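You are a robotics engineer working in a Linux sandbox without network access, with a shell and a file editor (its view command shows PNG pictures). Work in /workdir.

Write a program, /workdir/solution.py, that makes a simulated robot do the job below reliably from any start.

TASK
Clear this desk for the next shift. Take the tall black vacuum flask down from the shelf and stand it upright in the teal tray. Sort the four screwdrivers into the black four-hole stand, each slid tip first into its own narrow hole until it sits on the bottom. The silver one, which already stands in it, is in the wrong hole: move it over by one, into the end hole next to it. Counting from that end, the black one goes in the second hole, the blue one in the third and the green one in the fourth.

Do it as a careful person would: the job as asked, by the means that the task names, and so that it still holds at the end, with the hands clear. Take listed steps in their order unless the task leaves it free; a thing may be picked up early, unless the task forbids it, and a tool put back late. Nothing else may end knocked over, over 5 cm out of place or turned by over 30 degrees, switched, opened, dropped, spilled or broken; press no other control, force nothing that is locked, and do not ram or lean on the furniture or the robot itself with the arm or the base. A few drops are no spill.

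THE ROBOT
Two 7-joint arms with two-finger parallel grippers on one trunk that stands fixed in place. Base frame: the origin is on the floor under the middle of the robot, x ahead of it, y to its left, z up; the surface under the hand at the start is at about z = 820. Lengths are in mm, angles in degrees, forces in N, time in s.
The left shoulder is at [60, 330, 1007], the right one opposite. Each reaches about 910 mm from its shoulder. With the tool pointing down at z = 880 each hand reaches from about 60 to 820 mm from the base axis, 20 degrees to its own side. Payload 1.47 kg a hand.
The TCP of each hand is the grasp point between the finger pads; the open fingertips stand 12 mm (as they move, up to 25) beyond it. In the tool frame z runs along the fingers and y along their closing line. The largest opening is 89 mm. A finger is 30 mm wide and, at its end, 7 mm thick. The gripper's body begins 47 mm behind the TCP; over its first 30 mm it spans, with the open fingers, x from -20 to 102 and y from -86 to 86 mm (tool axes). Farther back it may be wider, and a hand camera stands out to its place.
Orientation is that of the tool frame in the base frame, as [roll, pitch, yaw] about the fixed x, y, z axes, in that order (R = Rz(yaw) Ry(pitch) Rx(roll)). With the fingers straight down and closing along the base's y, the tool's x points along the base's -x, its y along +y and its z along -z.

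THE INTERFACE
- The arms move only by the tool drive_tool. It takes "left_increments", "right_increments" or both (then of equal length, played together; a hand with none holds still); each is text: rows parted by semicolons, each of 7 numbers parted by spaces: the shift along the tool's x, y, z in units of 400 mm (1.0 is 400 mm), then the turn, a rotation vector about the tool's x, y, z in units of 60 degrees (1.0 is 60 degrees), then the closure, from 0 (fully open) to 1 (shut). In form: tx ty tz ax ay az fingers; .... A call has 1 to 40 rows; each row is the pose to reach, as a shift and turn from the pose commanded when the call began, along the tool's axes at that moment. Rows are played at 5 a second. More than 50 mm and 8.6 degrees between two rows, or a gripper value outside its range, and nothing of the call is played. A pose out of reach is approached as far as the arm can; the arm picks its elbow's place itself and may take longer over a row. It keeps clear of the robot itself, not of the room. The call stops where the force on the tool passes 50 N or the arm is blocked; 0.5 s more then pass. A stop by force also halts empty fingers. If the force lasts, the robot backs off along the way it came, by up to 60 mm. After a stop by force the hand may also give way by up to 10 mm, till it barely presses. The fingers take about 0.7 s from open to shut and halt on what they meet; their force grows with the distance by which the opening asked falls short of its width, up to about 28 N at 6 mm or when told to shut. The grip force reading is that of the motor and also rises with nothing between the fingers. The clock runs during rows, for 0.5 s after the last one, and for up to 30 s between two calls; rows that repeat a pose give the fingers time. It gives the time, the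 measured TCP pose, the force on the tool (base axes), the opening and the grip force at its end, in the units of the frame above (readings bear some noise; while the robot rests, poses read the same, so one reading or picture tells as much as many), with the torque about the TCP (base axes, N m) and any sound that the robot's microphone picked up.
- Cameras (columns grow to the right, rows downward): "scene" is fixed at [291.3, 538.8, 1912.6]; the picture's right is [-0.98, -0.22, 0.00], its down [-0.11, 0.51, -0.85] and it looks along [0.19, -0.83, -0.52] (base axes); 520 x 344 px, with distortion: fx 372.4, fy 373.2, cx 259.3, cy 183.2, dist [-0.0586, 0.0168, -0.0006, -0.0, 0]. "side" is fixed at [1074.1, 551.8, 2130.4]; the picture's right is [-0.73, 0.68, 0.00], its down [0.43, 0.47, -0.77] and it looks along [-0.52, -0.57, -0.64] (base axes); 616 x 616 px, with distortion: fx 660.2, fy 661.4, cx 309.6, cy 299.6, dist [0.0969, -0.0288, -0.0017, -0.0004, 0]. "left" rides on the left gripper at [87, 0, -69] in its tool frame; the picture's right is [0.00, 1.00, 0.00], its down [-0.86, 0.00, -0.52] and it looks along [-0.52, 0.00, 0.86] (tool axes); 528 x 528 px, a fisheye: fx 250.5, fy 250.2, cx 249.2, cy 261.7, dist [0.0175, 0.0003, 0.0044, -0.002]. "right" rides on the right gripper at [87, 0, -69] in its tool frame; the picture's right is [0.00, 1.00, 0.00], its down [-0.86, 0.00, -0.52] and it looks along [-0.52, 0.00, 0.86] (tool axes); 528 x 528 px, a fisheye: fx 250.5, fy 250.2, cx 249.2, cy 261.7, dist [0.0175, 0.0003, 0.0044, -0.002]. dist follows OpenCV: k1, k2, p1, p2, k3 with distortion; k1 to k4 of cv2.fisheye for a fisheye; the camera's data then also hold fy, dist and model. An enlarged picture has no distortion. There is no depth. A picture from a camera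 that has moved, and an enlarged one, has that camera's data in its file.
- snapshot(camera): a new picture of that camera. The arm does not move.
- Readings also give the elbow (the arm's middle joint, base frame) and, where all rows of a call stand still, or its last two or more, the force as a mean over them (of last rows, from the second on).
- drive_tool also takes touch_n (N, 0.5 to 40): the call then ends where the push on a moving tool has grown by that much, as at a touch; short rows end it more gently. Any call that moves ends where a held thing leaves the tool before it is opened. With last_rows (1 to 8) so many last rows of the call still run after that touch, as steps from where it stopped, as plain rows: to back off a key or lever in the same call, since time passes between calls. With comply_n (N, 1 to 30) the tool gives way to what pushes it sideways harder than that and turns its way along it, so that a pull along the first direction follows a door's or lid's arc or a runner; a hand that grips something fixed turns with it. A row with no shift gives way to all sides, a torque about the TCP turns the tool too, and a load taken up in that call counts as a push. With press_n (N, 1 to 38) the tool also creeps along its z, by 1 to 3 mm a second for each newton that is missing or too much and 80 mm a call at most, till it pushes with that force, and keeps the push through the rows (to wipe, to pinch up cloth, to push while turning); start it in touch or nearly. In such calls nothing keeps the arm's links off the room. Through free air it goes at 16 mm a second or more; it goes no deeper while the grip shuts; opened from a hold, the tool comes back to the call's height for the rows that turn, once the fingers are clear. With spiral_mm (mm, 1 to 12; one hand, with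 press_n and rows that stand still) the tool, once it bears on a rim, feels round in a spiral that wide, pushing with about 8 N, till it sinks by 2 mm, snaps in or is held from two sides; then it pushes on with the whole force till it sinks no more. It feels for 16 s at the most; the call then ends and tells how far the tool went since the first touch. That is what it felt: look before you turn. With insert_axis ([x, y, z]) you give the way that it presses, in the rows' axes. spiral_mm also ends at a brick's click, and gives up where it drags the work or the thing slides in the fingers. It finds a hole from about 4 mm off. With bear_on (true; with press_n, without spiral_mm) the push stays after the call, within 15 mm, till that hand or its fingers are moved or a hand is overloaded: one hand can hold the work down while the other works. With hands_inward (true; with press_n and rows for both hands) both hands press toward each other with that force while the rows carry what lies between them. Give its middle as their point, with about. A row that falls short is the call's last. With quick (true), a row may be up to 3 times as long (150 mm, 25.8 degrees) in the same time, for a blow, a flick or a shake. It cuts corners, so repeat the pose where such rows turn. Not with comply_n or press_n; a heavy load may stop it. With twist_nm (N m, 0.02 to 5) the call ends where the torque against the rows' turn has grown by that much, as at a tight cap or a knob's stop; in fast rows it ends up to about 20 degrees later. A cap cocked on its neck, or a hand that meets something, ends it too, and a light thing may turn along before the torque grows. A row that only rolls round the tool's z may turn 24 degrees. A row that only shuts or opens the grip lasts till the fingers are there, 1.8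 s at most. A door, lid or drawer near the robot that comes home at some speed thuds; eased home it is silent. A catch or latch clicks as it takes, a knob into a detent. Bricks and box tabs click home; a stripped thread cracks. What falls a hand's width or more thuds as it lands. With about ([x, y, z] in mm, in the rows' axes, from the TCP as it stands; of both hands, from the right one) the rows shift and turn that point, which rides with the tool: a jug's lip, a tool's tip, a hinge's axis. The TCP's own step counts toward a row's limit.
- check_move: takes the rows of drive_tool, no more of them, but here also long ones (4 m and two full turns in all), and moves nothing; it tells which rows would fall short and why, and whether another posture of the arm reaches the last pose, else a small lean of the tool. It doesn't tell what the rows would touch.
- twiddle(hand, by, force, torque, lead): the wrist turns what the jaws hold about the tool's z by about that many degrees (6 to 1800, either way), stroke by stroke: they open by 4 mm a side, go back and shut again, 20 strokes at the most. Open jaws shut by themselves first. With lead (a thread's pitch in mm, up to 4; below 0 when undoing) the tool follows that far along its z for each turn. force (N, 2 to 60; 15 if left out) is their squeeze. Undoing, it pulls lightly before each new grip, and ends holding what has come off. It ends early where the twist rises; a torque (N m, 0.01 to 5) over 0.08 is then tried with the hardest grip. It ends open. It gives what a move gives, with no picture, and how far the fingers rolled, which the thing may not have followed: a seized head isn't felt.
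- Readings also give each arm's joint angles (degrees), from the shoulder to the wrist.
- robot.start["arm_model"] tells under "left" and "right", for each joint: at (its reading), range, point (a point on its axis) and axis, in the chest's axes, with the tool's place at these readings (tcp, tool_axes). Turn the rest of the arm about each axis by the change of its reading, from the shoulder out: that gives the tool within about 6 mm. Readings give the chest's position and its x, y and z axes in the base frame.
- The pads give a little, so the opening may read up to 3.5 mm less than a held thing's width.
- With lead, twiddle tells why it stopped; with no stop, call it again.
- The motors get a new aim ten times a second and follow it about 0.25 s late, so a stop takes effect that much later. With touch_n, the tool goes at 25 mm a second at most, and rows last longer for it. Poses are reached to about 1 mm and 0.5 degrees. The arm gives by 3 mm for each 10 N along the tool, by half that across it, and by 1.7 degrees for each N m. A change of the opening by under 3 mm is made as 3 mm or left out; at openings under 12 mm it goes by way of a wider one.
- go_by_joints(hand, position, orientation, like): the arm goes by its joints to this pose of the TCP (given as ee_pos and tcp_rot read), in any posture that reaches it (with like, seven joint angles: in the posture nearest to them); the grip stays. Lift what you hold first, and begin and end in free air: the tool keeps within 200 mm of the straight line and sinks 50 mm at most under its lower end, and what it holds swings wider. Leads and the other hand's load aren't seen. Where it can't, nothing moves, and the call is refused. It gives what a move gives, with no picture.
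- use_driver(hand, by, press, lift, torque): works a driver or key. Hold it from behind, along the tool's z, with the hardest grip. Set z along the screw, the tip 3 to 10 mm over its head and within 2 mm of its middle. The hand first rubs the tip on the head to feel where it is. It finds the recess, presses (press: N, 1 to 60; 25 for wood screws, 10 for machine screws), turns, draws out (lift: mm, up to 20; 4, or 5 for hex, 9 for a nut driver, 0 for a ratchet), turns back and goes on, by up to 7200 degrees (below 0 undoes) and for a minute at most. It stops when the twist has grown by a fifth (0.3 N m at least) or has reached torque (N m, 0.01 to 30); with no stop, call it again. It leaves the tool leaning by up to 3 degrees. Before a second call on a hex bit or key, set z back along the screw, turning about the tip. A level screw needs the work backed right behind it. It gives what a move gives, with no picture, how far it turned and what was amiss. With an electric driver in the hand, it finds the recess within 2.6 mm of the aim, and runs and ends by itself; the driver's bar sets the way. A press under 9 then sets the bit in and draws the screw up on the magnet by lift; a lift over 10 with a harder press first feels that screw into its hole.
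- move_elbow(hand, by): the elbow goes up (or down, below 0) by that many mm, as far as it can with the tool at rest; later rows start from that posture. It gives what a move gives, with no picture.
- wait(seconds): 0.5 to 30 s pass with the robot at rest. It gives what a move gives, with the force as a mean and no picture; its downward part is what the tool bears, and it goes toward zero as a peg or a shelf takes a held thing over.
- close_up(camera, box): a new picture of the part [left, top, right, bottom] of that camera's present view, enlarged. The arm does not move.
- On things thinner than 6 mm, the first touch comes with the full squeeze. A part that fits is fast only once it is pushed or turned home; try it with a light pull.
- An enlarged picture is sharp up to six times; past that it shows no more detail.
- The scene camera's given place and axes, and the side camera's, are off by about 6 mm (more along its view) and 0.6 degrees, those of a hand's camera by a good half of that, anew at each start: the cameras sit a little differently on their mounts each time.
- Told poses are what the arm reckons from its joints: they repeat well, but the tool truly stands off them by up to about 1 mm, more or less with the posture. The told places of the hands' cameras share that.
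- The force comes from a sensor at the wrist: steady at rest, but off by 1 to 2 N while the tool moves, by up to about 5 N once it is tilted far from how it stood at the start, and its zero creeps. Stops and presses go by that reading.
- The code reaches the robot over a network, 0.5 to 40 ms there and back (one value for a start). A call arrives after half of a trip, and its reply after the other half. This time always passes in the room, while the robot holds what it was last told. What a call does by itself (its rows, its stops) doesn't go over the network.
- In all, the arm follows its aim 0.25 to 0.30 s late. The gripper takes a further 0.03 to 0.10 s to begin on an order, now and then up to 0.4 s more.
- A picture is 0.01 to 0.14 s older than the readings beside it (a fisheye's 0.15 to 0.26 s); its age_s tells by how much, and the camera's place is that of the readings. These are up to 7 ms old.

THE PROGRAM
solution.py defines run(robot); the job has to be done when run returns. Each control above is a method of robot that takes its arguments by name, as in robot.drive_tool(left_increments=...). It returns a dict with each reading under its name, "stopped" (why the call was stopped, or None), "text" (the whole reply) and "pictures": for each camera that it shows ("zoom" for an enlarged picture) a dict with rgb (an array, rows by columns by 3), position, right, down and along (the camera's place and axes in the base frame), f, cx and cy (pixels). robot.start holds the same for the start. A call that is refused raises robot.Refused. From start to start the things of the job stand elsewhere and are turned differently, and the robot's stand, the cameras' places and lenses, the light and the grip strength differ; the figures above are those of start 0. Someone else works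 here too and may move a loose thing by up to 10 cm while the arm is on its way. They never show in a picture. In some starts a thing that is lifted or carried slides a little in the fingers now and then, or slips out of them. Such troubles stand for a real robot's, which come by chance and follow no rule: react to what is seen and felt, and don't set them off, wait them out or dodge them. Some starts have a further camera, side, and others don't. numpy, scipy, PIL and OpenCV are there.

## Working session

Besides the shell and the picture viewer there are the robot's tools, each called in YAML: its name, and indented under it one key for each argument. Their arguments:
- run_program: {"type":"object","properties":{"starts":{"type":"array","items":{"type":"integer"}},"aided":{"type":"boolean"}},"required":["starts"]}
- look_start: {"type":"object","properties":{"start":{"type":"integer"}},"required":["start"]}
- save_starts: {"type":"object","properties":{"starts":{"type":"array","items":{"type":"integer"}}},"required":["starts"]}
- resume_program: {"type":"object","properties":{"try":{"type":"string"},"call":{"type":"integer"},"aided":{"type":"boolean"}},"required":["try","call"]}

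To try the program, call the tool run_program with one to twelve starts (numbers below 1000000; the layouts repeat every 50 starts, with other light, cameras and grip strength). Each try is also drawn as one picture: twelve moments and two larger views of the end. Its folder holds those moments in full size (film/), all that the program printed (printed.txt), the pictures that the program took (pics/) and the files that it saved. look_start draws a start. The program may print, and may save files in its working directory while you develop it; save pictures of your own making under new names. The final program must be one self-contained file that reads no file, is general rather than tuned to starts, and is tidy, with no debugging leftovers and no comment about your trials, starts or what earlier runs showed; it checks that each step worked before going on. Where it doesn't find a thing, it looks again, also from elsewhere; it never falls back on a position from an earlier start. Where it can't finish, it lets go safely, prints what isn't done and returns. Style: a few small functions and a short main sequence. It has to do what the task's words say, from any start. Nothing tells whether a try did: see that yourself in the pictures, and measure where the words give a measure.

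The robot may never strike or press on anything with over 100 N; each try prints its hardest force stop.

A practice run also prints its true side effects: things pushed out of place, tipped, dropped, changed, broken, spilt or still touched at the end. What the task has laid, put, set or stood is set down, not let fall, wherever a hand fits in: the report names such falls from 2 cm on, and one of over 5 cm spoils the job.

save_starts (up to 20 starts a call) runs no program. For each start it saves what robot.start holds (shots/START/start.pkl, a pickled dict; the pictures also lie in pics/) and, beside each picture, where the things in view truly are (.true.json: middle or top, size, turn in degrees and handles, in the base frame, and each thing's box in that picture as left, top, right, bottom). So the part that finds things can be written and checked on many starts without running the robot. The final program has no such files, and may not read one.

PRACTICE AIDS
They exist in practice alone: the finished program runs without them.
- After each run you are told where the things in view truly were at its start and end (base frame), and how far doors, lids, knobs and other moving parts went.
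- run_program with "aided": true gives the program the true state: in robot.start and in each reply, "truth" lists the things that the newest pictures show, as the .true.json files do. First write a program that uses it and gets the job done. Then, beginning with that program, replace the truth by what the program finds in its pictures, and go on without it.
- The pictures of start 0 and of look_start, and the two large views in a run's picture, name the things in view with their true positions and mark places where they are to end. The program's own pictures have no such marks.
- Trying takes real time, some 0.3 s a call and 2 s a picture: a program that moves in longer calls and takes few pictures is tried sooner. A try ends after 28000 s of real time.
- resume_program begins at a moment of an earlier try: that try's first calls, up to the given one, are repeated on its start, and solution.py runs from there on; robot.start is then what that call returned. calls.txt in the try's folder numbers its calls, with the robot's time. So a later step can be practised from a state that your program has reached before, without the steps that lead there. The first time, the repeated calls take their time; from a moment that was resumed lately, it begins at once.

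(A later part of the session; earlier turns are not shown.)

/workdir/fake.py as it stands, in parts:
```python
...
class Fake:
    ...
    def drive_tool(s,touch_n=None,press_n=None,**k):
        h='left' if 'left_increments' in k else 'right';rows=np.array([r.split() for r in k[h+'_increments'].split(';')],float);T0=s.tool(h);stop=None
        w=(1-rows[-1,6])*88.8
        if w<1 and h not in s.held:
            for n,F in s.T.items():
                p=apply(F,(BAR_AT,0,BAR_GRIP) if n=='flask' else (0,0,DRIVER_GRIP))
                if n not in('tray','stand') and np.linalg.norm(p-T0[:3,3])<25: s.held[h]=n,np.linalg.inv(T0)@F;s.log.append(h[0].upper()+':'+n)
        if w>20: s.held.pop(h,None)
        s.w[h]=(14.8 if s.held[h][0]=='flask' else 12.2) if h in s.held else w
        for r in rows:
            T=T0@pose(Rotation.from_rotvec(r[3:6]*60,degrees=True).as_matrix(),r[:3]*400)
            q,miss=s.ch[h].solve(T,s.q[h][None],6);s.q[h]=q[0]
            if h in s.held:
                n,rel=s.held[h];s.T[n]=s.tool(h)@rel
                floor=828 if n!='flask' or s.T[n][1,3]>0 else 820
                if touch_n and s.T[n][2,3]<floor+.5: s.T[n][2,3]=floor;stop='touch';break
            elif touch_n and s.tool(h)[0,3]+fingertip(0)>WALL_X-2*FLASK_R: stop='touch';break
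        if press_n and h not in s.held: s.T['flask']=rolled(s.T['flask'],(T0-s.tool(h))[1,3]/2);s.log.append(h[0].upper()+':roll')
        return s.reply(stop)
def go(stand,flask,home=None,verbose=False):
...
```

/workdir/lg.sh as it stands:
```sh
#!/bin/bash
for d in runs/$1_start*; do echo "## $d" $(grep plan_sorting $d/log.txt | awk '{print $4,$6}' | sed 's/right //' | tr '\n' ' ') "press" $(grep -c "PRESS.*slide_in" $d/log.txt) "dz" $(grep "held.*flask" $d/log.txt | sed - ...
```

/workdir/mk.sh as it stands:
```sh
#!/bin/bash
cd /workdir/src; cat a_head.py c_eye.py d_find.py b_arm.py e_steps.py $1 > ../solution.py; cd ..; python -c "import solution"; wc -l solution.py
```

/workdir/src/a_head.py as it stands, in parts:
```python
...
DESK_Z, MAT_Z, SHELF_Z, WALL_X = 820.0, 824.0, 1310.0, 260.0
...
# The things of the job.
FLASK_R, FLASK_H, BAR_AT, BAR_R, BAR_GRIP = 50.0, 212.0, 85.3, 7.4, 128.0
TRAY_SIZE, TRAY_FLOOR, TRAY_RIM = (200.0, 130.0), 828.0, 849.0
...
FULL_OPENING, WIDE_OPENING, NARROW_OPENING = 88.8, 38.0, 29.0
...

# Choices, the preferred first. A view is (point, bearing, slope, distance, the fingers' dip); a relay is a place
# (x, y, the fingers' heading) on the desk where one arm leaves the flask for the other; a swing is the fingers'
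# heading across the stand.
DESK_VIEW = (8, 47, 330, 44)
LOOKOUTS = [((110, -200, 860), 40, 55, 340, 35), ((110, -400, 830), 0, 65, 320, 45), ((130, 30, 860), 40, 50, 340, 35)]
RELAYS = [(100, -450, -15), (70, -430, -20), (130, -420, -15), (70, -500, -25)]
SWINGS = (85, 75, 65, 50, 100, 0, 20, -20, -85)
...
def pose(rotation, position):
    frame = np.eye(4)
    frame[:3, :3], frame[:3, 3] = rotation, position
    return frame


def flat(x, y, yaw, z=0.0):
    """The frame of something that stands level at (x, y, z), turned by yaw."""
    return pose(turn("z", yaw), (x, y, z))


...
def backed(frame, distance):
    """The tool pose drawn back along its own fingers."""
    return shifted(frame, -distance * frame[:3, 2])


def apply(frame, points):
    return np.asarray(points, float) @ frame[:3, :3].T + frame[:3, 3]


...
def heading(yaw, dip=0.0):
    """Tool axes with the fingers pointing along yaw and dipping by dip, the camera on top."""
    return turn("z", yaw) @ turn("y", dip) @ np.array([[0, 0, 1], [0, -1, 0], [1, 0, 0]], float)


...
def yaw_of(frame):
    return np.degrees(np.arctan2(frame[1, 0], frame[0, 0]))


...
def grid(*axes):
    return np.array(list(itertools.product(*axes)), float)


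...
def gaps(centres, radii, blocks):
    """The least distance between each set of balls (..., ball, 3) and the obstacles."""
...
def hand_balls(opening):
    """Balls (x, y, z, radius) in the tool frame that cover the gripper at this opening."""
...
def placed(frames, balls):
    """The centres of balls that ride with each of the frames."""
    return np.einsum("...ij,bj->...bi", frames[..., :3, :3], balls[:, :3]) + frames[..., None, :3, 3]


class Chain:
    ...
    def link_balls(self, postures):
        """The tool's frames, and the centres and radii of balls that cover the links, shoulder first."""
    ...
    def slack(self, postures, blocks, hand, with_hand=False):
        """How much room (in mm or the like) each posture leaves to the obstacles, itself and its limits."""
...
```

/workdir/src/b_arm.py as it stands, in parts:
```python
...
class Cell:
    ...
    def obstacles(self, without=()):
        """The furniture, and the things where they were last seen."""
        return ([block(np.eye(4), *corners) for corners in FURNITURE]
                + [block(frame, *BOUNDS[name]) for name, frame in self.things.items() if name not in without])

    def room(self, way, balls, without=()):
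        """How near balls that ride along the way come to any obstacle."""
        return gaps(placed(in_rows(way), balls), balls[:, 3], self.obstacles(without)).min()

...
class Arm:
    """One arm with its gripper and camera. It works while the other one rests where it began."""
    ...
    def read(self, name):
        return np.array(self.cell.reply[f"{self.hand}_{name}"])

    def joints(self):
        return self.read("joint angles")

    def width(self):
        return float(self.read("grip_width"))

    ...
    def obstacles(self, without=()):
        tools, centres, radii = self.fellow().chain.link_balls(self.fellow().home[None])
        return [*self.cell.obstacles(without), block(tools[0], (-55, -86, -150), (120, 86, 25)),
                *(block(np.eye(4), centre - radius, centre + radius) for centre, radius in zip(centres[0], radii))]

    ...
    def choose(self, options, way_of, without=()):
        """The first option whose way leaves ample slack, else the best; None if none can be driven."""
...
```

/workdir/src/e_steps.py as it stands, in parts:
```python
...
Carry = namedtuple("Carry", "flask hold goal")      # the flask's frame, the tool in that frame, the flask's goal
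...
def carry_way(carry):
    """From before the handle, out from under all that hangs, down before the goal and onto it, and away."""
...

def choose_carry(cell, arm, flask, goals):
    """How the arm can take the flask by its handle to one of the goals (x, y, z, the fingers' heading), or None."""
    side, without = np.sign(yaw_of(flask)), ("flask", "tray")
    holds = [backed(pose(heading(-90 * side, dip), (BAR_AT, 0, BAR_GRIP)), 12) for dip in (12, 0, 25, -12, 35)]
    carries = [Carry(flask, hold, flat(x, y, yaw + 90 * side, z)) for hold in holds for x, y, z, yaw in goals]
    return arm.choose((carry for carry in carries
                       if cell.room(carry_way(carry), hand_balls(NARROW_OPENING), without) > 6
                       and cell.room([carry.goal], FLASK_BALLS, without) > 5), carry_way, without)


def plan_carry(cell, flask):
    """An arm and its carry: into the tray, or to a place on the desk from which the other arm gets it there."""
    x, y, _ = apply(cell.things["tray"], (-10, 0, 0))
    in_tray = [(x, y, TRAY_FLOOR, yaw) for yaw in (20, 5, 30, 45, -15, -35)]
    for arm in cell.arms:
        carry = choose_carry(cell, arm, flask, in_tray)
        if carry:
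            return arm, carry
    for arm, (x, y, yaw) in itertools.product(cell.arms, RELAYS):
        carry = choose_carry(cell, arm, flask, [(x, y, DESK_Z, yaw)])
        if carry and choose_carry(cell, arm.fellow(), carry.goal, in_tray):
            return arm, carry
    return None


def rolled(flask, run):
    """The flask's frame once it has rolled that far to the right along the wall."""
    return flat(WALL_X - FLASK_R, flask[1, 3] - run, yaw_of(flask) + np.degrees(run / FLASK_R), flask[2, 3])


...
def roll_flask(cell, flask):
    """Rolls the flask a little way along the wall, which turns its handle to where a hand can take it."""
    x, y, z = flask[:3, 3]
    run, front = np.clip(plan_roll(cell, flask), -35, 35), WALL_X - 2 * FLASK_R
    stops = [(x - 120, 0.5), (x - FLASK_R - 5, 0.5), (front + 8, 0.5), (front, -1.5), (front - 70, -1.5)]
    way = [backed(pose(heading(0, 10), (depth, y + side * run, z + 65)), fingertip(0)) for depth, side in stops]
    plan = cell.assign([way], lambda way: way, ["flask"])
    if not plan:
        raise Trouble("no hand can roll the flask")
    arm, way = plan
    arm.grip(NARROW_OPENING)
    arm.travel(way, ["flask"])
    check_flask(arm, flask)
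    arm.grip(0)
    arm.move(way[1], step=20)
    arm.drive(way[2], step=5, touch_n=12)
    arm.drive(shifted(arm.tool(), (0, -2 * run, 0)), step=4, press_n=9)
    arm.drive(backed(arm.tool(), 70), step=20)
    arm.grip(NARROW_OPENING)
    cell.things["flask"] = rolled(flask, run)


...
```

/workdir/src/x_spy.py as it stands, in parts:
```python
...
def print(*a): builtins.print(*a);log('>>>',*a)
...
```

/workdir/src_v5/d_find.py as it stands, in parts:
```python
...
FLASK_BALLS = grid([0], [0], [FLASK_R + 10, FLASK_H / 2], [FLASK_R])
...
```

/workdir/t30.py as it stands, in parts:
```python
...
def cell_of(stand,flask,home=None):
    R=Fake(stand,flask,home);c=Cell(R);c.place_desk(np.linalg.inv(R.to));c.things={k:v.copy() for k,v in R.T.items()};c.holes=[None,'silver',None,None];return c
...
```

```bash
cd /workdir && python - <<'E'
p='src/e_steps.py';s=open(p).read()
old=s[s.index('def choose_carry'):s.index('def rolled')]
new='''def choose_carry(cell, arm, flask, goals):
    """How the arm can take the flask by its handle to one of the goals (x, y, z, the fingers' heading), or None."""
    side, without = np.sign(yaw_of(flask)), ("flask", "tray")
    holds = [backed(pose(heading(-90 * side, dip), (BAR_AT, 0, height)), 12) for height, dip in HANDLE_GRIPS]
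    lifts = (Carry(flask, hold, flask) for hold in holds)
    carries = (lift._replace(goal=flat(x, y, yaw + 90 * side, z))
               for lift in lifts if arm.choose([carry_way(lift)[:4]], list, without) for x, y, z, yaw in goals)
    return arm.choose((carry for carry in carries
                       if cell.room(carry_way(carry), hand_balls(NARROW_OPENING), without) > 6
                       and cell.room([carry.goal], FLASK_BALLS, without) > 5), carry_way, without)


def plan_carry(cell, flask):
    """An arm and its carry: into the tray, or to a place on the desk from which a new grip gets it there."""
    x, y, _ = apply(cell.things["tray"], (-10, 0, 0))
    in_tray = [(x, y, TRAY_FLOOR, yaw) for yaw in (20, 5, 30, 45, -15, -35)]
    for arm in cell.arms:
        carry = choose_carry(cell, arm, flask, in_tray)
        if carry:
            return arm, carry
    for arm, (x, y, yaw) in itertools.product(cell.arms, RELAYS):
        carry = choose_carry(cell, arm, flask, [(x, y, DESK_Z, yaw)])
        if carry and any(choose_carry(cell, taker, carry.goal, in_tray) for taker in cell.arms):
            return arm, carry
    return None


'''
s=s.replace(old,new).replace("lambda way: way","list")
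open(p,'w').write(s)
p='src/b_arm.py';s=open(p).read();s=s.replace("lambda way: way","list");open(p,'w').write(s)
p='src/a_head.py';s=open(p).read()
s=s.replace("FLASK_R, FLASK_H, BAR_AT, BAR_R, BAR_GRIP = 50.0, 212.0, 85.3, 7.4, 128.0","FLASK_R, FLASK_H, BAR_AT, BAR_R = 50.0, 212.0, 85.3, 7.4")
old=s[s.index('# Choices, the'):s.index('DESK_VIEW =')]
s=s.replace(old,'''# Choices, the preferred first. A view is (point, bearing, slope, distance, the fingers' dip); a grip on the flask's
# handle is (height, the fingers' dip); a relay is a place (x, y, the fingers' heading) on the desk where the flask
# waits for a new grip; a swing is the fingers' heading across the stand.
''')
s=s.replace("RELAYS = [","HANDLE_GRIPS = [(128, 12), (128, 0), (128, 25), (128, -12), (128, 35), (102, 0), (102, -12), (102, -20)]\nRELAYS = [")
open(p,'w').write(s)
p='fake.py';s=open(p).read()
s=s.replace("p=apply(F,(BAR_AT,0,BAR_GRIP) if n=='flask'","p=apply(F,(BAR_AT,0,np.clip(T0[2,3]-F[2,3],100,130)) if n=='flask'")
open(p,'w').write(s)
E
grep -n BAR_GRIP src/*.py
cat > t33.py <<'E'
from fake import *
for st,fl in eval(sys.argv[1]): print(go(st,fl),flush=True)
E
python t33.py "[((-660,-495,0),(182,-197,-87)),((-660,-495,0),(209,-182,-101))]" > o1.txt & python fake.py 0 11 13 > o2.txt; wait; cat o1.txt o2.txt
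```

```text
(-660, -495, 0) (182, -197, -87) n=192 cpu=19 llllllllllllllllll L:flask L:silver L:black L:blue L:green DONE
(-660, -495, 0) (209, -182, -101) n=178 cpu=23 llllllllllllllllll L:flask L:silver L:black L:blue L:green DONE
0 (-660, -195, 45) [188, -244, 76] n=203 cpu=31 rrrrrrrrrrrrrrrrrrrrrr R:roll R:flask R:silver R:black R:blue R:green DONE
11 (-610, -245, 0) [184, -404, -80] n=289 cpu=34 rrrrrrrrrrrrrrrrrrrrrr R:flask L:flask R:silver R:black R:blue R:green DONE
13 (-610, -245, 0) [208, -423, 108] n=266 cpu=32 rrrrrrrrrrrrrrrrrrrrrr R:flask L:flask R:silver R:black R:blue R:green DONE
```

```bash
cd /workdir && ./mk.sh x_spy.py
```

```text
1267 solution.py
```

run_program:
  starts: [45,95]
  aided: true

```text
start 45: the program ran to its end; ended at 319 s after 200 calls; force stops 0; side effects: none; picture: runs/033_start45/film.png
truly, at the start (base frame, mm): vacuum flask middle [843.0, 275.0, 1416.0], turned -87.0 degrees; job tray middle [790.0, 600.0, 836.0], turned -90.0 degrees; screwdriver middle [772.0, 407.0, 890.0], turned -90.0 degrees; desk stand hole one top [770.0, 435.0, 828.0], turned -90.0 degrees; screwdriver middle [698.0, 270.0, 826.0], turned -90.0 degrees; desk stand hole two top [770.0, 405.0, 828.0], turned -90.0 degrees; screwdriver middle [698.0, 220.0, 826.0], turned -90.0 degrees; desk stand hole three top [770.0, 375.0, 828.0], turned -90.0 degrees; screwdriver middle [698.0, 170.0, 826.0], turned -90.0 degrees; desk stand hole four top [770.0, 345.0, 828.0], turned -90.0 degrees
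truly, at the end (base frame, mm): vacuum flask middle [791.0, 576.0, 934.0], turned -81.0 degrees; job tray middle [790.0, 600.0, 836.0], turned -90.0 degrees; screwdriver middle [773.0, 436.0, 890.0], turned -90.0 degrees; desk stand hole one top [770.0, 435.0, 828.0], turned -90.0 degrees; screwdriver middle [772.0, 407.0, 890.0], turned 147.0 degrees; desk stand hole two top [770.0, 405.0, 828.0], turned -90.0 degrees; screwdriver middle [770.0, 373.0, 890.0], turned 171.0 degrees; desk stand hole three top [770.0, 375.0, 828.0], turned -90.0 degrees; screwdriver middle [771.0, 346.0, 890.0], turned 81.0 degrees; desk stand hole four top [770.0, 345.0, 828.0], turned -90.0 degrees; screwdriver stand middle [770.0, 390.0, 857.0], turned -90.0 degrees; hot air wand cord middle [790.0, 560.0, 1198.0]; shelf power supply power switch middle [756.0, 476.0, 1335.0], turned to 12.0 degrees (shut -12.0, open 12.0); shelf power supply voltage dial middle [750.0, 463.0, 1374.0], turned to 120.0 degrees (shut 0.0, open 240.0)
truly, parts that move: shelf power supply power switch turns from -12 (shut) to 12 (open) degrees: 12 at the start, 12 to 12 on the way, 12 at the end; shelf power supply voltage dial turns from 0 (shut) to 240 (open) degrees: 120 at the start, 120 to 120 on the way, 120 at the end; wide rework station iron heat dial turns from 0 (shut) to 240 (open) degrees: 0 at the start, 0 to 0 on the way, 0 at the end; light bar wall switch turns from -12 (shut) to 12 (open) degrees: 12 at the start, 12 to 12 on the way, 12 at the end; shelf power supply output button slides from 0 (shut) to 3 (open) mm: -0 at the start, -0 to -0 on the way, -0 at the end; stereo microscope ring light switch turns from -12 (shut) to 12 (open) degrees: -12 at the start, -12 to -12 on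 the way, -12 at the end; wide rework station iron switch turns from -12 (shut) to 12 (open) degrees: -12 at the start, -12 to -12 on the way, -12 at the end; stereo microscope focus knob turns from 0 (shut) to 240 (open) degrees: 0 at the start, 0 to 0 on the way, 0 at the end
Done: the flask stands in the tray and the screwdrivers are sorted.

start 95: the program ran to its end; ended at 310 s after 188 calls; force stops 0; side effects: none; picture: runs/033_start95/film.png
truly, at the start (base frame, mm): vacuum flask middle [843.0, 275.0, 1416.0], turned -87.0 degrees; job tray middle [790.0, 600.0, 836.0], turned -90.0 degrees; screwdriver middle [772.0, 407.0, 890.0], turned -90.0 degrees; desk stand hole one top [770.0, 435.0, 828.0], turned -90.0 degrees; screwdriver middle [698.0, 270.0, 826.0], turned -90.0 degrees; desk stand hole two top [770.0, 405.0, 828.0], turned -90.0 degrees; screwdriver middle [698.0, 220.0, 826.0], turned -90.0 degrees; desk stand hole three top [770.0, 375.0, 828.0], turned -90.0 degrees; screwdriver middle [698.0, 170.0, 826.0], turned -90.0 degrees; desk stand hole four top [770.0, 345.0, 828.0], turned -90.0 degrees
truly, at the end (base frame, mm): vacuum flask middle [790.0, 580.0, 934.0], turned -83.0 degrees; job tray middle [790.0, 600.0, 836.0], turned -90.0 degrees; screwdriver middle [770.0, 437.0, 890.0], turned -104.0 degrees; desk stand hole one top [770.0, 435.0, 828.0], turned -90.0 degrees; screwdriver middle [769.0, 404.0, 890.0], turned -162.0 degrees; desk stand hole two top [770.0, 405.0, 828.0], turned -90.0 degrees; screwdriver middle [770.0, 377.0, 890.0], turned 166.0 degrees; desk stand hole three top [770.0, 375.0, 828.0], turned -90.0 degrees; screwdriver middle [769.0, 347.0, 890.0], turned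 106.0 degrees; desk stand hole four top [770.0, 345.0, 828.0], turned -90.0 degrees; screwdriver stand middle [770.0, 390.0, 857.0], turned -90.0 degrees; hot air wand cord middle [790.0, 560.0, 1198.0]; shelf power supply power switch middle [756.0, 476.0, 1335.0], turned to 12.0 degrees (shut -12.0, open 12.0); shelf power supply output button middle [757.0, 408.0, 1378.0], slid to -0.0 (shut 0.0, open 3.0); shelf power supply voltage dial middle [750.0, 463.0, 1374.0], turned to 120.0 degrees (shut 0.0, open 240.0)
truly, parts that move: shelf power supply output button slides from 0 (shut) to 3 (open) mm: -0 at the start, -0 to -0 on the way, -0 at the end; shelf power supply power switch turns from -12 (shut) to 12 (open) degrees: 12 at the start, 12 to 12 on the way, 12 at the end; shelf power supply voltage dial turns from 0 (shut) to 240 (open) degrees: 120 at the start, 120 to 120 on the way, 120 at the end; wide rework station iron heat dial turns from 0 (shut) to 240 (open) degrees: 0 at the start, 0 to 0 on the way, 0 at the end; stereo microscope ring light switch turns from -12 (shut) to 12 (open) degrees: -12 at the start, -12 to -12 on the way, -12 at the end; stereo microscope focus knob turns from 0 (shut) to 240 (open) degrees: 0 at the start, 0 to 0 on the way, 0 at the end; wide rework station iron switch turns from -12 (shut) to 12 (open) degrees: -12 at the start, -12 to -12 on the way, -12 at the end
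Done: the flask stands in the tray and the screwdrivers are sorted.
```

```bash
cd /workdir && ./lg.sh 033 | cut -c1-200; cat > t34.py <<'E'
from t30 import *
import itertools
rng=np.random.default_rng(int(sys.argv[1]))
S=[]
for x,y,yaw in itertools.product(range(-760,-400,50),range(-595,0,50),(45,0,-45)):
    F=flat(x,y,yaw);sh=apply(F,[(60,330,1007),(60,-330,1007)])
    plate=apply(F,grid(np.linspace(-110,170,6),np.linspace(-440,440,12),[0]))
    if (plate[:,0]>-20).any() or ((plate[:,0]>-450)&(plate[:,1]<-640)).any() or ((plate[:,0]>-410)&(plate[:,1]>200)).any(): continue
    d=lambda p:np.linalg.norm(sh-p,axis=1).min()
    if max(d((120,20,950)),d((110,-60,940)),d((20,-325,830)))>900: continue
    S.append((x,y,yaw))
print(len(S),flush=True)
if len(sys.argv)>2:
  for k in rng.permutation(len(S))[:int(sys.argv[2])]:
    st=S[k];sh=apply(flat(*st),[(60,330,1007),(60,-330,1007)])
    for _ in range(50):
        fl=(int(rng.uniform(180,210)),int(rng.uniform(-475,-190)),int(rng.choice([-1,1])*rng.uniform(47,110)))
        if np.linalg.norm(sh-apply(flat(*fl,1310),(85,0,115)),axis=1).min()<900: break
    else: continue
    c=cell_of(st,fl)
    if min(a.chain.slack(a.home[None],c.obstacles(),hand_balls(88),True)[0] for a in c.arms)<15: print('skip',st,flush=True);continue
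    print(go(st,fl),flush=True)
else:
  for yaw in (45,0,-45): print(yaw,[s[:2] for s in S if s[2]==yaw])
E
python t34.py 0
```

```text
## runs/033_start45 left 75 left 75/120 left 75/120 left 75/-120 press 0 dz 100.6/1. 106.1/1. 104.9/0.
## runs/033_start95 left 75 left 75/120 left 75/120 left 75/-120 press 0 dz 117.3/15. 105.6/2. 103.7/1.
134
45 [(-760, -295), (-760, -245), (-760, -195), (-760, -145), (-760, -95), (-760, -45), (-710, -245), (-710, -195), (-710, -145), (-710, -95), (-710, -45), (-660, -245), (-660, -195), (-660, -145), (-660, -95), (-660, -45), (-610, -245), (-610, -195), (-610, -145), (-610, -95), (-610, -45), (-560, -245), (-560, -195), (-560, -145), (-560, -95), (-560, -45), (-510, -245), (-510, -195), (-510, -145), (-510, -95), (-510, -45), (-460, -245), (-460, -195), (-460, -145), (-460, -95), (-460, -45)]
0 [(-760, -595), (-760, -545), (-760, -495), (-760, -445), (-760, -395), (-760, -345), (-760, -295), (-760, -245), (-760, -195), (-760, -145), (-760, -95), (-760, -45), (-710, -595), (-710, -545), (-710, -495), (-710, -445), (-710, -395), (-710, -345), (-710, -295), (-710, -245), (-710, -195), (-710, -145), (-710, -95), (-710, -45), (-660, -595), (-660, -545), (-660, -495), (-660, -445), (-660, -395), (-660, -345), (-660, -295), (-660, -245), (-660, -195), (-660, -145), (-660, -95), (-660, -45), (-610, -195), (-610, -145), (-610, -95), (-610, -45)]
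-45 [(-760, -595), (-760, -545), (-760, -495), (-760, -445), (-760, -395), (-760, -345), (-760, -295), (-760, -245), (-760, -195), (-760, -145), (-760, -95), (-710, -595), (-710, -545), (-710, -495), (-710, -445), (-710, -395), (-710, -345), (-710, -295), (-710, -245), (-710, -195), (-710, -145), (-660, -595), (-660, -545), (-660, -495), (-660, -445), (-660, -395), (-660, -345), (-660, -295), (-660, -245), (-660, -195), (-610, -595), (-610, -545), (-610, -495), (-610, -445), (-610, -395), (-610, -345), (-610, -295), (-610, -245), (-610, -195), (-560, -545), (-560, -495), (-560, -445), (-560, -395), (-560, -345), (-560, -295), (-560, -245), (-560, -195), (-510, -445), (-510, -395), (-510, -345), (-510, -295), (-510, -245), (-510, -195), (-460, -395), (-460, -345), (-460, -295), (-460, -245), (-460, -195)]
```

```bash
cd /workdir && grep -n -A14 "== move_flask" runs/033_start95/log.txt | cut -c1-230 | head -40; sed -i 's/(plate\[:,1\]<-640)/(plate[:,1]<-700)/' t34.py; (timeout 3000 python t34.py 1 45 > s1.txt &) ; (timeout 3000 python t34.py 2 45 > s2.txt &)
```

```text
18:19 t=22 == move_flask 
19-   40 find_flask [ 180.3 -198.8 1310.   -87.1] s=0.80
20-   40 plan_carry left dip -12 goal [124.7 106.9 828.  -85. ]
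21-   46 find_flask [ 172.  -199.7 1310.   -82.1] s=0.22
22-   46 check_flask [ 178.4 -199.5 1310.   -88.2]
23-   held 49 [ 169. -285. 1441.] flask [ 181.8 -199.  1324.   -87.    15. ] dz 117.3 w 23.2 Fz -1.6
24-   held 50 [ 99.  24. 966.] flask [104.2 111.8 860.  -83.    2. ] dz 105.6 w 16.0 Fz -4.9
25-  STOP 51 move_flask/carry_flask/drive [121.   20.2 932.7] stopped in row 18 (left hand): the force on the tool changed by as much as was asked; the 
26-   held 51 [121.  20. 933.] flask [126.2 107.8 829.  -83.    1. ] dz 103.7 w 16.0 Fz -1.3
27-53 t=76 == survey flask[127, 108, 828, -83, 0] tray[130, 105, 836, -90, 0] stand[110, -60, 828, -90, 0] sd[112, -88, 890, -90, 3][38, -225, 826, -90, 90][38, -275, 826, -90, 90][38, -325, 826, -90, 90]
28-   63 find_tray [139.8 106.7 824.   -0.8] s=0.58
29-   63 find_flask [127.  107.5 828.  -82.3] s=0.54
30-   63 find_stand [ 109.9 -106.1  820.    -0.3] s=0.88
31-   63 find_standing 0 [114.2 -70.1 828.9  -0. ] s=0.10
32-   63 find_standing 1 [108.1 -92.9 828.7  -0.3] s=1.00
```

View /workdir/runs/033_start95/film.png

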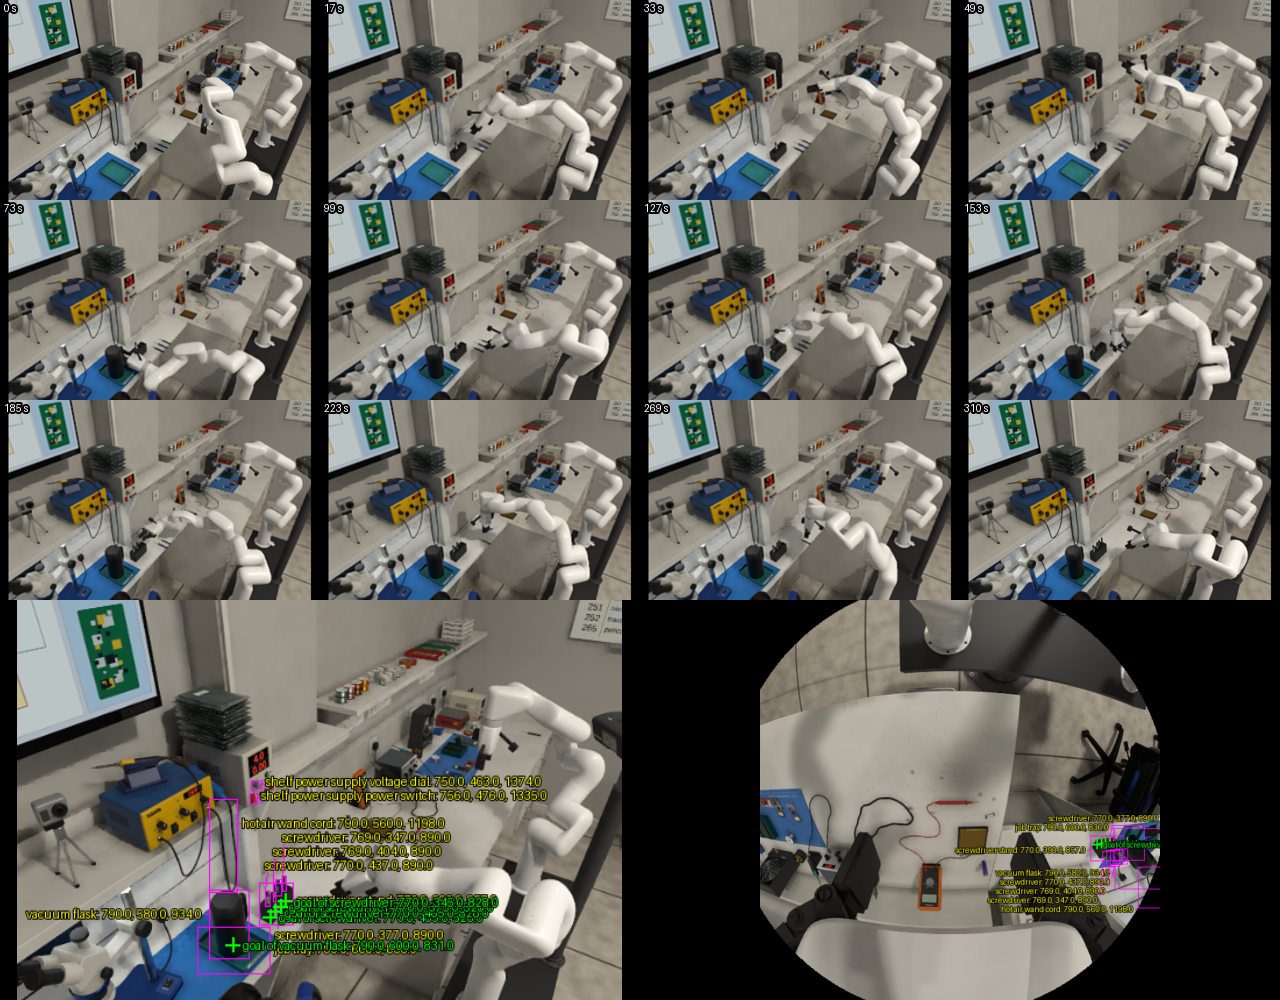

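```bash
cd /workdir && for d in runs/0[12]*_start* runs/03*_start*; do [ -f $d/log.txt ] && echo $d $(grep "held.*flask" $d/log.txt | sed -E 's/.* ([0-9.]+) *\] dz ([0-9.]+) w ([0-9.]+).*/\2\/\1\/w\3/' | tr '\n' ' '); done | awk 'NF>1' | cut -c6-150 | tail -50
```

```text
017_start6 131.7/1./w16.1 136.6/1./w16.1 135.7/0./w15.6
017_start7 132.2/2./w15.9 132.8/1./w15.9 131.4/0./w15.9
018_start10 132.1/1./w15.9 137.3/1./w15.9 136.4/0./w15.9
018_start12 131.4/1./w16.0 139.0/5./w16.0 138.3/4./w16.0
018_start13 129.3/1./w16.1 128.4/1./w16.1 127.8/0./w15.6 132.7/2./w16.1 132.5/1./w16.1 131.7/0./w16.1
018_start14 131.1/1./w16.0 131.4/1./w16.0 130.6/0./w15.7
018_start23 127.4/2./w16.1 130.8/1./w16.1 129.6/0./w16.1 140.2/2./w16.1 138.2/1./w16.1 137.1/0./w16.1
018_start3 132.5/2./w16.0 132.7/1./w16.0 132.7/0./w15.6
018_start7 132.5/1./w15.9 132.6/1./w15.9 132.1/0./w15.9
018_start8 131.6/1./w16.1 131.5/1./w16.1 130.1/0./w16.1
018_start9 132.3/1./w15.9 131.5/1./w15.9 130.5/0./w15.9
023_start25 132.7/1./w16.0 133.3/2./w16.0 132.0/1./w16.0 131.1/0./w16.0
023_start26 131.0/1./w15.8 130.9/1./w15.8 129.6/0./w15.8
023_start27 131.8/1./w15.6 136.7/4./w15.6 135.7/3./w15.6
023_start29 131.9/1./w15.6 139.2/8./w16.0 137.9/7./w15.6
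023_start56 133.3/1./w15.8 138.5/6./w15.8 137.2/5./w15.5
023_start65 131.7/1./w16.0 138.6/6./w16.0 136.8/5./w15.6
023_start71 131.6/1./w16.1 131.6/1./w16.1 131.2/0./w15.7
023_start74 131.7/1./w16.0 138.3/4./w16.0 137.2/3./w15.6
024_start100 132.0/1./w15.9 132.5/1./w15.9 132.0/0./w15.6
024_start101 130.6/1./w16.1 131.0/2./w16.1 129.5/0./w16.1
024_start1010 132.3/1./w16.0 132.6/1./w16.0 131.3/0./w16.0
024_start103 131.2/1./w16.0 134.6/1./w16.0 134.8/0./w15.6
024_start155 131.9/1./w15.9 131.2/1./w15.9 130.5/0./w15.9
024_start2023 127.0/2./w16.0 132.8/1./w15.6 131.8/0./w15.6 131.8/1./w16.0 136.0/1./w16.0 135.7/0./w15.6
024_start207 131.5/1./w16.0 132.0/1./w16.0 131.1/0./w15.5
024_start261 129.0/1./w15.9 129.2/1./w15.9 128.5/0./w15.9 130.4/2./w15.9 129.1/1./w15.9 128.8/0./w15.9
024_start313 129.2/1./w16.0 129.3/1./w16.0 128.8/0./w16.0 131.2/1./w16.0 131.3/1./w16.0 129.7/0./w16.0
024_start79 131.5/1./w16.0 132.2/1./w16.0 130.8/0./w16.0
025_start1010 132.4/1./w16.0 132.2/2./w16.0 142.0/4./w18.8 140.7/0./w17.6
025_start207 132.8/2./w16.0 131.9/1./w16.0 132.9/1./w16.0 131.4/1./w16.0 135.9/1./w16.0 135.6/1./w16.0 134.2/0./w16.0
025_start25 132.7/1./w16.0 132.4/1./w16.0 131.1/0./w16.0
025_start27 132.8/1./w15.6 135.5/1./w16.0 134.9/0./w15.6
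025_start79 132.0/2./w16.0 132.1/1./w16.0 130.9/0./w16.0 132.0/2./w16.0 131.2/1./w16.0 130.6/0./w16.0 131.9/1./w16.0 131.4/1./w16.0 130.4/0./w16.
026_start207 131.9/1./w16.0 133.5/2./w16.0 133.0/1./w16.0 132.4/0./w16.0 136.1/1./w16.0 135.6/1./w16.0 138.5/1./w16.0
026_start25 132.9/2./w16.0 132.0/1./w16.0 131.9/1./w16.0 130.8/0./w16.0
026_start27 133.4/2./w15.6 131.7/1./w16.0 131.2/0./w15.6
026_start79 131.6/1./w16.0 132.1/1./w16.0 130.6/0./w16.0 131.8/2./w16.0 131.2/1./w16.0 130.1/0./w16.0 131.2/1./w16.0 132.1/1./w16.0 130.5/0./w16.
027_start100 132.0/1./w15.9 132.1/1./w15.9 131.4/0./w15.6
027_start101 133.2/2./w16.1 137.6/2./w16.1 136.8/2./w15.6
027_start11 129.4/1./w15.8 131.8/1./w15.8 130.4/0./w15.5 129.2/1./w15.8 129.6/1./w15.8 128.4/0./w15.8
027_start155 132.3/1./w15.9 132.6/1./w15.9 131.0/0./w15.9
027_start29 131.5/1./w15.6 137.7/3./w16.0 137.4/2./w15.6
027_start63 129.6/2./w15.9 135.6/1./w15.6 134.6/1./w15.6 132.0/2./w15.9 136.7/1./w15.9 135.6/0./w15.6
027_start72 132.6/2./w16.1 131.6/1./w16.1 130.9/0./w15.6
027_start77 132.7/2./w16.1 132.1/1./w16.1 130.6/0./w16.1
028_start27 131.9/2./w15.6 136.7/5./w15.6 136.2/4./w15.6
032_start42 134.3/1./w16.0 132.8/1./w16.0 133.3/0./w16.0
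033_start45 100.6/1./w16.1 106.1/1./w16.1 104.9/0./w16.1
033_start95 117.3/15./w23.2 105.6/2./w16.0 103.7/1./w16.0
```

```bash
cd /workdir && sleep 570; cat s1.txt s2.txt | sed -E 's/ [lr]{8,} / /; s/[LR]:silver [LR]:black [LR]:blue [LR]:green/ALL4/' | cut -c1-260
```

```text
151
(-710, -145, 45) (199, -352, 86) n=176 cpu=14 R:flask ALL4 DONE
(-760, -145, 45) (204, -377, 81) n=173 cpu=13 R:flask ALL4 DONE
skip (-460, -295, 45)
(-660, -445, 0) (183, -325, 103) n=172 cpu=21 L:flask ALL4 DONE
(-710, -595, -45) (209, -370, 62) n=197 cpu=24 L:roll L:flask ALL4 DONE
skip (-660, -95, 0)
skip (-510, -395, -45)
(-660, -45, 45) (207, -356, 58) n=253 cpu=35 R:roll R:flask ALL4 DONE
skip (-560, -345, -45)
(-660, -345, -45) (198, -190, 71) n=330 cpu=181 L:roll L:roll L:flask ALL4 DONE
(-760, -495, -45) (207, -470, 66) n=197 cpu=23 L:roll L:flask ALL4 DONE
skip (-510, -145, 45)
skip (-760, -145, -45)
skip (-660, -195, 0)
(-660, -495, 0) (191, -239, -107) n=172 cpu=16 L:flask ALL4 DONE
(-710, -295, 45) (204, -346, 93) n=166 cpu=12 R:flask ALL4 DONE
skip (-710, -145, -45)
skip (-560, -445, -45)
skip (-510, -295, 45)
skip (-510, -545, -45)
skip (-410, -245, 0)
(-660, -145, 45) (184, -466, 67) n=197 cpu=14 R:flask ALL4 DONE
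skip (-460, -245, 45)
(-660, -545, 0) (190, -261, -96) n=189 cpu=22 L:flask ALL4 DONE
(-760, -295, 45) (180, -428, -69) n=173 cpu=14 R:flask ALL4 DONE
skip (-660, -245, 0)
(-660, -195, -45) (200, -216, 101) n=285 cpu=75 L:roll L:flask ALL4 DONE
skip (-510, -245, 0)
(-660, -295, -45) (203, -441, 82) n=261 cpu=31 L:flask ALL4 DONE
skip (-610, -445, -45)
(-660, -445, -45) (201, -451, 50) n=244 cpu=35 L:roll L:flask ALL4 DONE
skip (-560, -545, -45)
(-610, -45, 45) (196, -407, 70) n=206 cpu=16 R:flask ALL4 DONE
skip (-560, -295, -45)
(-760, -445, -45) (181, -336, -80) n=181 cpu=14 L:flask ALL4 DONE
(-710, -445, -45) (208, -423, 86) n=191 cpu=16 L:flask ALL4 DONE
151
skip (-460, -95, 45)
skip (-660, -245, 0)
(-760, -295, 45) (197, -350, -51) n=208 cpu=24 R:roll R:flask ALL4 DONE
skip (-760, -95, -45)
skip (-560, -495, -45)
skip (-510, -295, -45)
skip (-610, -445, -45)
(-710, -345, -45) (193, -437, 62) n=227 cpu=31 L:flask ALL4 DONE
(-610, -195, 45) (194, -225, 57) n=245 cpu=49 R:roll R:roll R:flask ALL4 DONE
skip (-710, -145, -45)
skip (-610, -145, 0)
skip (-510, -245, 45)
skip (-510, -345, -45)
skip (-560, -545, -45)
skip (-560, -195, -45)
(-760, -295, -45) (180, -213, -108) n=226 cpu=28 L:flask ALL4 DONE
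skip (-560, -145, 45)
(-710, -245, -45) (206, -370, -84) n=268 cpu=37 L:flask L:flask ALL4 DONE
skip (-510, -195, 45)
skip (-660, -45, 0)
(-760, -445, -45) (207, -334, 60) n=222 cpu=28 L:roll L:flask ALL4 DONE
skip (-510, -295, 45)
(-710, -295, -45) (193, -236, -74) n=205 cpu=22 L:flask ALL4 DONE
skip (-460, -345, -45)
skip (-460, -195, -45)
skip (-460, -245, 45)
skip (-460, -245, 0)
(-710, -195, -45) (195, -202, 103) n=132 cpu=260 [no hand can get at the flask's handle.] [no hand can get at the flask's handle.] [no hand can get at the flask's handle.] [no hand can get at the flask's handle.]
(-610, -45, 45) (183, -334, 85) n=203 cpu=16 R:flask ALL4 DONE
```

```bash
cd /workdir && pkill -f t34.py; python - <<'E'
s=open('t34.py').read()
s=s.replace("""    c=cell_of(st,fl)
    if min(a.chain.slack(a.home[None],c.obstacles(),hand_balls(88),True)[0] for a in c.arms)<15: print('skip',st,flush=True);continue
    print(go(st,fl),flush=True)""","""    if fl[2]>0 and fl[1]>-235: fl=(fl[0],fl[1]-50,fl[2])
    def room(h):
        c=cell_of(st,fl,h);return min(a.chain.slack(a.home[None],c.obstacles(),hand_balls(88),True)[0] for a in c.arms)
    h=max((11,0,3,5,8,42,46,45),key=lambda h:min(room(h),30))
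    if room(h)<0: print('skip',st,round(room(h)),flush=True);continue
    print(h,round(room(h)),go(st,fl,h),flush=True)""").replace("    S.append((x,y,yaw))","    if x>-700: S.append((x,y,yaw))")
open('t34.py','w').write(s)
E
(timeout 1700 python t34.py 3 60 > s1.txt &) ; (timeout 1700 python t34.py 4 60 > s2.txt &); sleep 575
```

```text
(no output)
```

```bash
cd /workdir && sleep 575; cat s1.txt s2.txt | grep -c DONE; cat s1.txt s2.txt | grep skip | tr '\n' ' '; echo; cat s1.txt s2.txt | grep -v skip | grep -E '\[|Not' | sed -E 's/ [lr]{8,} / /; s/[LR]:silver [LR]:black [LR]:blue [LR]:green/ALL4/' | cut -c1-260
```

```text
38
skip (-610, -95, 0) -64 skip (-660, -145, 0) -14 skip (-610, -145, 0) -15 skip (-610, -45, 0) -64 skip (-660, -45, 0) -14 
11 44 (-510, -295, -45) (205, -426, -107) n=209 cpu=62 L:flask L:silver [the left arm found no clear route.] L:black L:blue L:green DONE
46 31 (-460, -395, -45) (183, -390, -78) n=139 cpu=57 L:flask L:silver [no hand can get the black screwdriver to its hole.] [no hand can get the black screwdriver to its hole.] [no hand can get the black screwdriver to its hole.] [no hand can get the blue scre
11 44 (-610, -295, -45) (200, -370, -89) n=73 cpu=76 lllll L:flask [the left arm found no clear route.] [the left arm found no clear route.] [the left arm found no clear route.] [Not done: flask, silver screwdriver, black screwdriver, blue screwdriver, green s
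11 44 (-560, -345, -45) (200, -325, 81) n=65 cpu=88 lllll L:flask [the left arm found no clear route.] [the left arm found no clear route.] [the left arm found no clear route.] [Not done: flask, silver screwdriver, black screwdriver, blue screwdriver, green sc
42 49 (-460, -245, 45) (181, -307, -95) n=223 cpu=40 R:flask R:silver R:black R:blue [no hand can get the green screwdriver to its hole.] R:green DONE
11 44 (-510, -245, -45) (203, -279, -88) n=265 cpu=245 L:roll L:flask [the left arm found no clear route.] ALL4 DONE
11 44 (-610, -245, -45) (198, -251, -77) n=77 cpu=83 lllll L:flask [the left arm found no clear route.] [the left arm found no clear route.] [the left arm found no clear route.] [Not done: flask, silver screwdriver, black screwdriver, blue screwdriver, green s
42 26 (-460, -95, 45) (193, -350, -82) n=102 cpu=57 R:flask R:silver [no hand can get the black screwdriver to its hole.] [no hand can get the black screwdriver to its hole.] [no hand can get the black screwdriver to its hole.] [no hand can get the blue screwd
46 31 (-460, -395, -45) (197, -325, 77) n=135 cpu=59 L:flask L:silver [no hand can get the black screwdriver to its hole.] [no hand can get the black screwdriver to its hole.] [no hand can get the black screwdriver to its hole.] [no hand can get the blue screw
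11 39 (-510, -195, -45) (204, -374, -95) n=305 cpu=521 L:roll L:flask [the left arm found no clear route.] [the left arm found no clear route.] ALL4 DONE
```

```bash
cd /workdir && pkill -f t34.py; cat > t35.py <<'E'
from t30 import *
import fake
def parts(arm,q):
    ch=arm.chain;hand=hand_balls(arm.width());blocks=arm.obstacles();q=q[None]
    tools,c,rad=ch.link_balls(q);c=np.concatenate([c,placed(tools,hand)],1);rad=np.concatenate([rad,hand[:,3]])
    G=np.array([gaps(c[:,3:],rad[3:],[b])[0] for b in blocks]);tr=np.array([gaps(c[:,3:],rad[3:],[b])[0]-15 for b in ch.trunk])
    k=np.argmin([gaps(c[:,i:i+1],rad[i:i+1],[blocks[G.argmin()]])[0] for i in range(3,len(rad))])+3
    ap=(np.linalg.norm(c[:,:4,None]-c[:,None,8:],axis=-1)-rad[:4,None]-rad[8:]).min();lim=np.minimum(q-ch.low,ch.high-q)[0]
    return f'{q[0].round()} tcp {tools[0,:3,3].round()} room {G.min():.0f}#{G.argmin()}b{k} trunk {tr.min():.0f}#{tr.argmin()} apart {ap:.0f} lim {lim.min():.0f}#{lim.argmin()}'
_route=Arm.route;N=[0]
def route(self,goal):
    r=_route(self,goal)
    if r is None:
        N[0]+=1
        if N[0]<7: builtins.print('FAIL',parts(self,self.joints()),'\n  ->',parts(self,goal),flush=True)
        if N[0]==1: pickle.dump((self.joints(),goal,self.cell.things),open(f'v/stuck{sys.argv[2]}.pkl','wb'))
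    return r
import builtins
Arm.route=route
if __name__=='__main__':
    st,fl,h=eval(sys.argv[1]);builtins.print(go(st,fl,h))
E
python t35.py "(-610,-245,-45),(198,-251,-77),11" 1 > o1.txt & python t35.py "(-560,-345,-45),(200,-325,81),11" 2 > o2.txt; wait; cat o1.txt o2.txt | cut -c1-200
```

```text
FAIL [  -6.  -37.  -43.  173. -150.   55.  141.] tcp [ 68.  -5. 943.] room 10#19b18 trunk 180#1 apart 28 lim 8#3 
  -> [ 23. -42.   8. 158. 135. -65. -77.] tcp [-124. -138. 1021.] room 75#17b4 trunk 163#1 apart 51 lim 23#3
FAIL [  -6.  -37.  -43.  173. -150.   55.  141.] tcp [ 68.  -5. 943.] room 10#19b18 trunk 180#1 apart 28 lim 8#3 
  -> [ -3. -46.  22. 155. 148. -55. -96.] tcp [-124. -138. 1021.] room 116#16b3 trunk 132#1 apart 51 lim 26#3
FAIL [  -6.  -37.  -43.  173. -150.   55.  141.] tcp [ 68.  -5. 943.] room 10#19b18 trunk 180#1 apart 28 lim 8#3 
  -> [ 107. -101.  -16.  163.  -61.  154.  122.] tcp [-124. -138. 1021.] room 38#19b5 trunk 149#0 apart 51 lim 15#1
FAIL [  -6.  -37.  -43.  173. -150.   55.  141.] tcp [ 68.  -5. 943.] room 10#19b18 trunk 180#1 apart 28 lim 8#3 
  -> [  66.   97. -161.  161. -124.  -85.  132.] tcp [-124. -138. 1021.] room 196#25b23 trunk 65#1 apart 51 lim 10#5
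FAIL [  -6.  -37.  -43.  173. -150.   55.  141.] tcp [ 68.  -5. 943.] room 10#19b18 trunk 180#1 apart 28 lim 8#3 
  -> [-78. 100. 164. 164. -61. 150. 119.] tcp [-124. -138. 1021.] room 43#19b4 trunk 152#0 apart 51 lim 11#2
FAIL [  -6.  -37.  -43.  173. -150.   55.  141.] tcp [ 68.  -5. 943.] room 10#19b18 trunk 180#1 apart 28 lim 8#3 
  -> [-115.  -98.   18.  162. -123.  -86.  131.] tcp [-124. -138. 1021.] room 196#25b23 trunk 73#1 apart 51 lim 9#5
(-610, -245, -45) (198, -251, -77) n=77 cpu=75 lllll L:flask [the left arm found no clear route.] [the left arm found no clear route.] [the left arm found no clear route.] [Not done: flask, silver scr
FAIL [  93.  -89.    0.  141. -108.  112.   48.] tcp [ -22. -244. 1387.] room 92#14b5 trunk 180#0 apart 173 lim 27#1 
  -> [-111.  -67.   26.  122.   95.   56.  -54.] tcp [ 113. -225. 1438.] room 27#19b24 trunk 51#1 apart 245 lim 49#1
FAIL [-130.   35.   11.  156.  -56.  -91.  -13.] tcp [  9. 155. 941.] room 12#19b24 trunk 81#0 apart 83 lim 4#5 
  -> [  2. -46.  23. 157. 148. -67. -80.] tcp [-107. -197. 1021.] room 177#25b23 trunk 136#1 apart 24 lim 24#3
FAIL [-130.   35.   11.  156.  -56.  -91.  -13.] tcp [  9. 155. 941.] room 12#19b24 trunk 81#0 apart 83 lim 4#5 
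  -> [ 158.   55. -148.  155.  160.  -59. -103.] tcp [-107. -197. 1021.] room 177#25b23 trunk 60#1 apart 24 lim 15#4
FAIL [-130.   35.   11.  156.  -56.  -91.  -13.] tcp [  9. 155. 941.] room 12#19b24 trunk 81#0 apart 83 lim 4#5 
  -> [ 74. -86.  -8. 165. -48. 132. 120.] tcp [-107. -197. 1021.] room 21#16b4 trunk 182#1 apart 24 lim 16#3
FAIL [-130.   35.   11.  156.  -56.  -91.  -13.] tcp [  9. 155. 941.] room 12#19b24 trunk 81#0 apart 83 lim 4#5 
  -> [-108.  -99.   15.  160. -139.  -79.  150.] tcp [-107. -197. 1021.] room 177#25b23 trunk 33#1 apart 24 lim 16#5
FAIL [-130.   35.   11.  156.  -56.  -91.  -13.] tcp [  9. 155. 941.] room 12#19b24 trunk 81#0 apart 83 lim 4#5 
  -> [ 47. -42.  -3. 161. 136. -85. -53.] tcp [-107. -197. 1021.] room 163#17b4 trunk 140#1 apart 24 lim 10#5
(-560, -345, -45) (200, -325, 81) n=65 cpu=80 lllll L:flask [the left arm found no clear route.] [the left arm found no clear route.] [the left arm found no clear route.] [Not done: flask, silver scre
```

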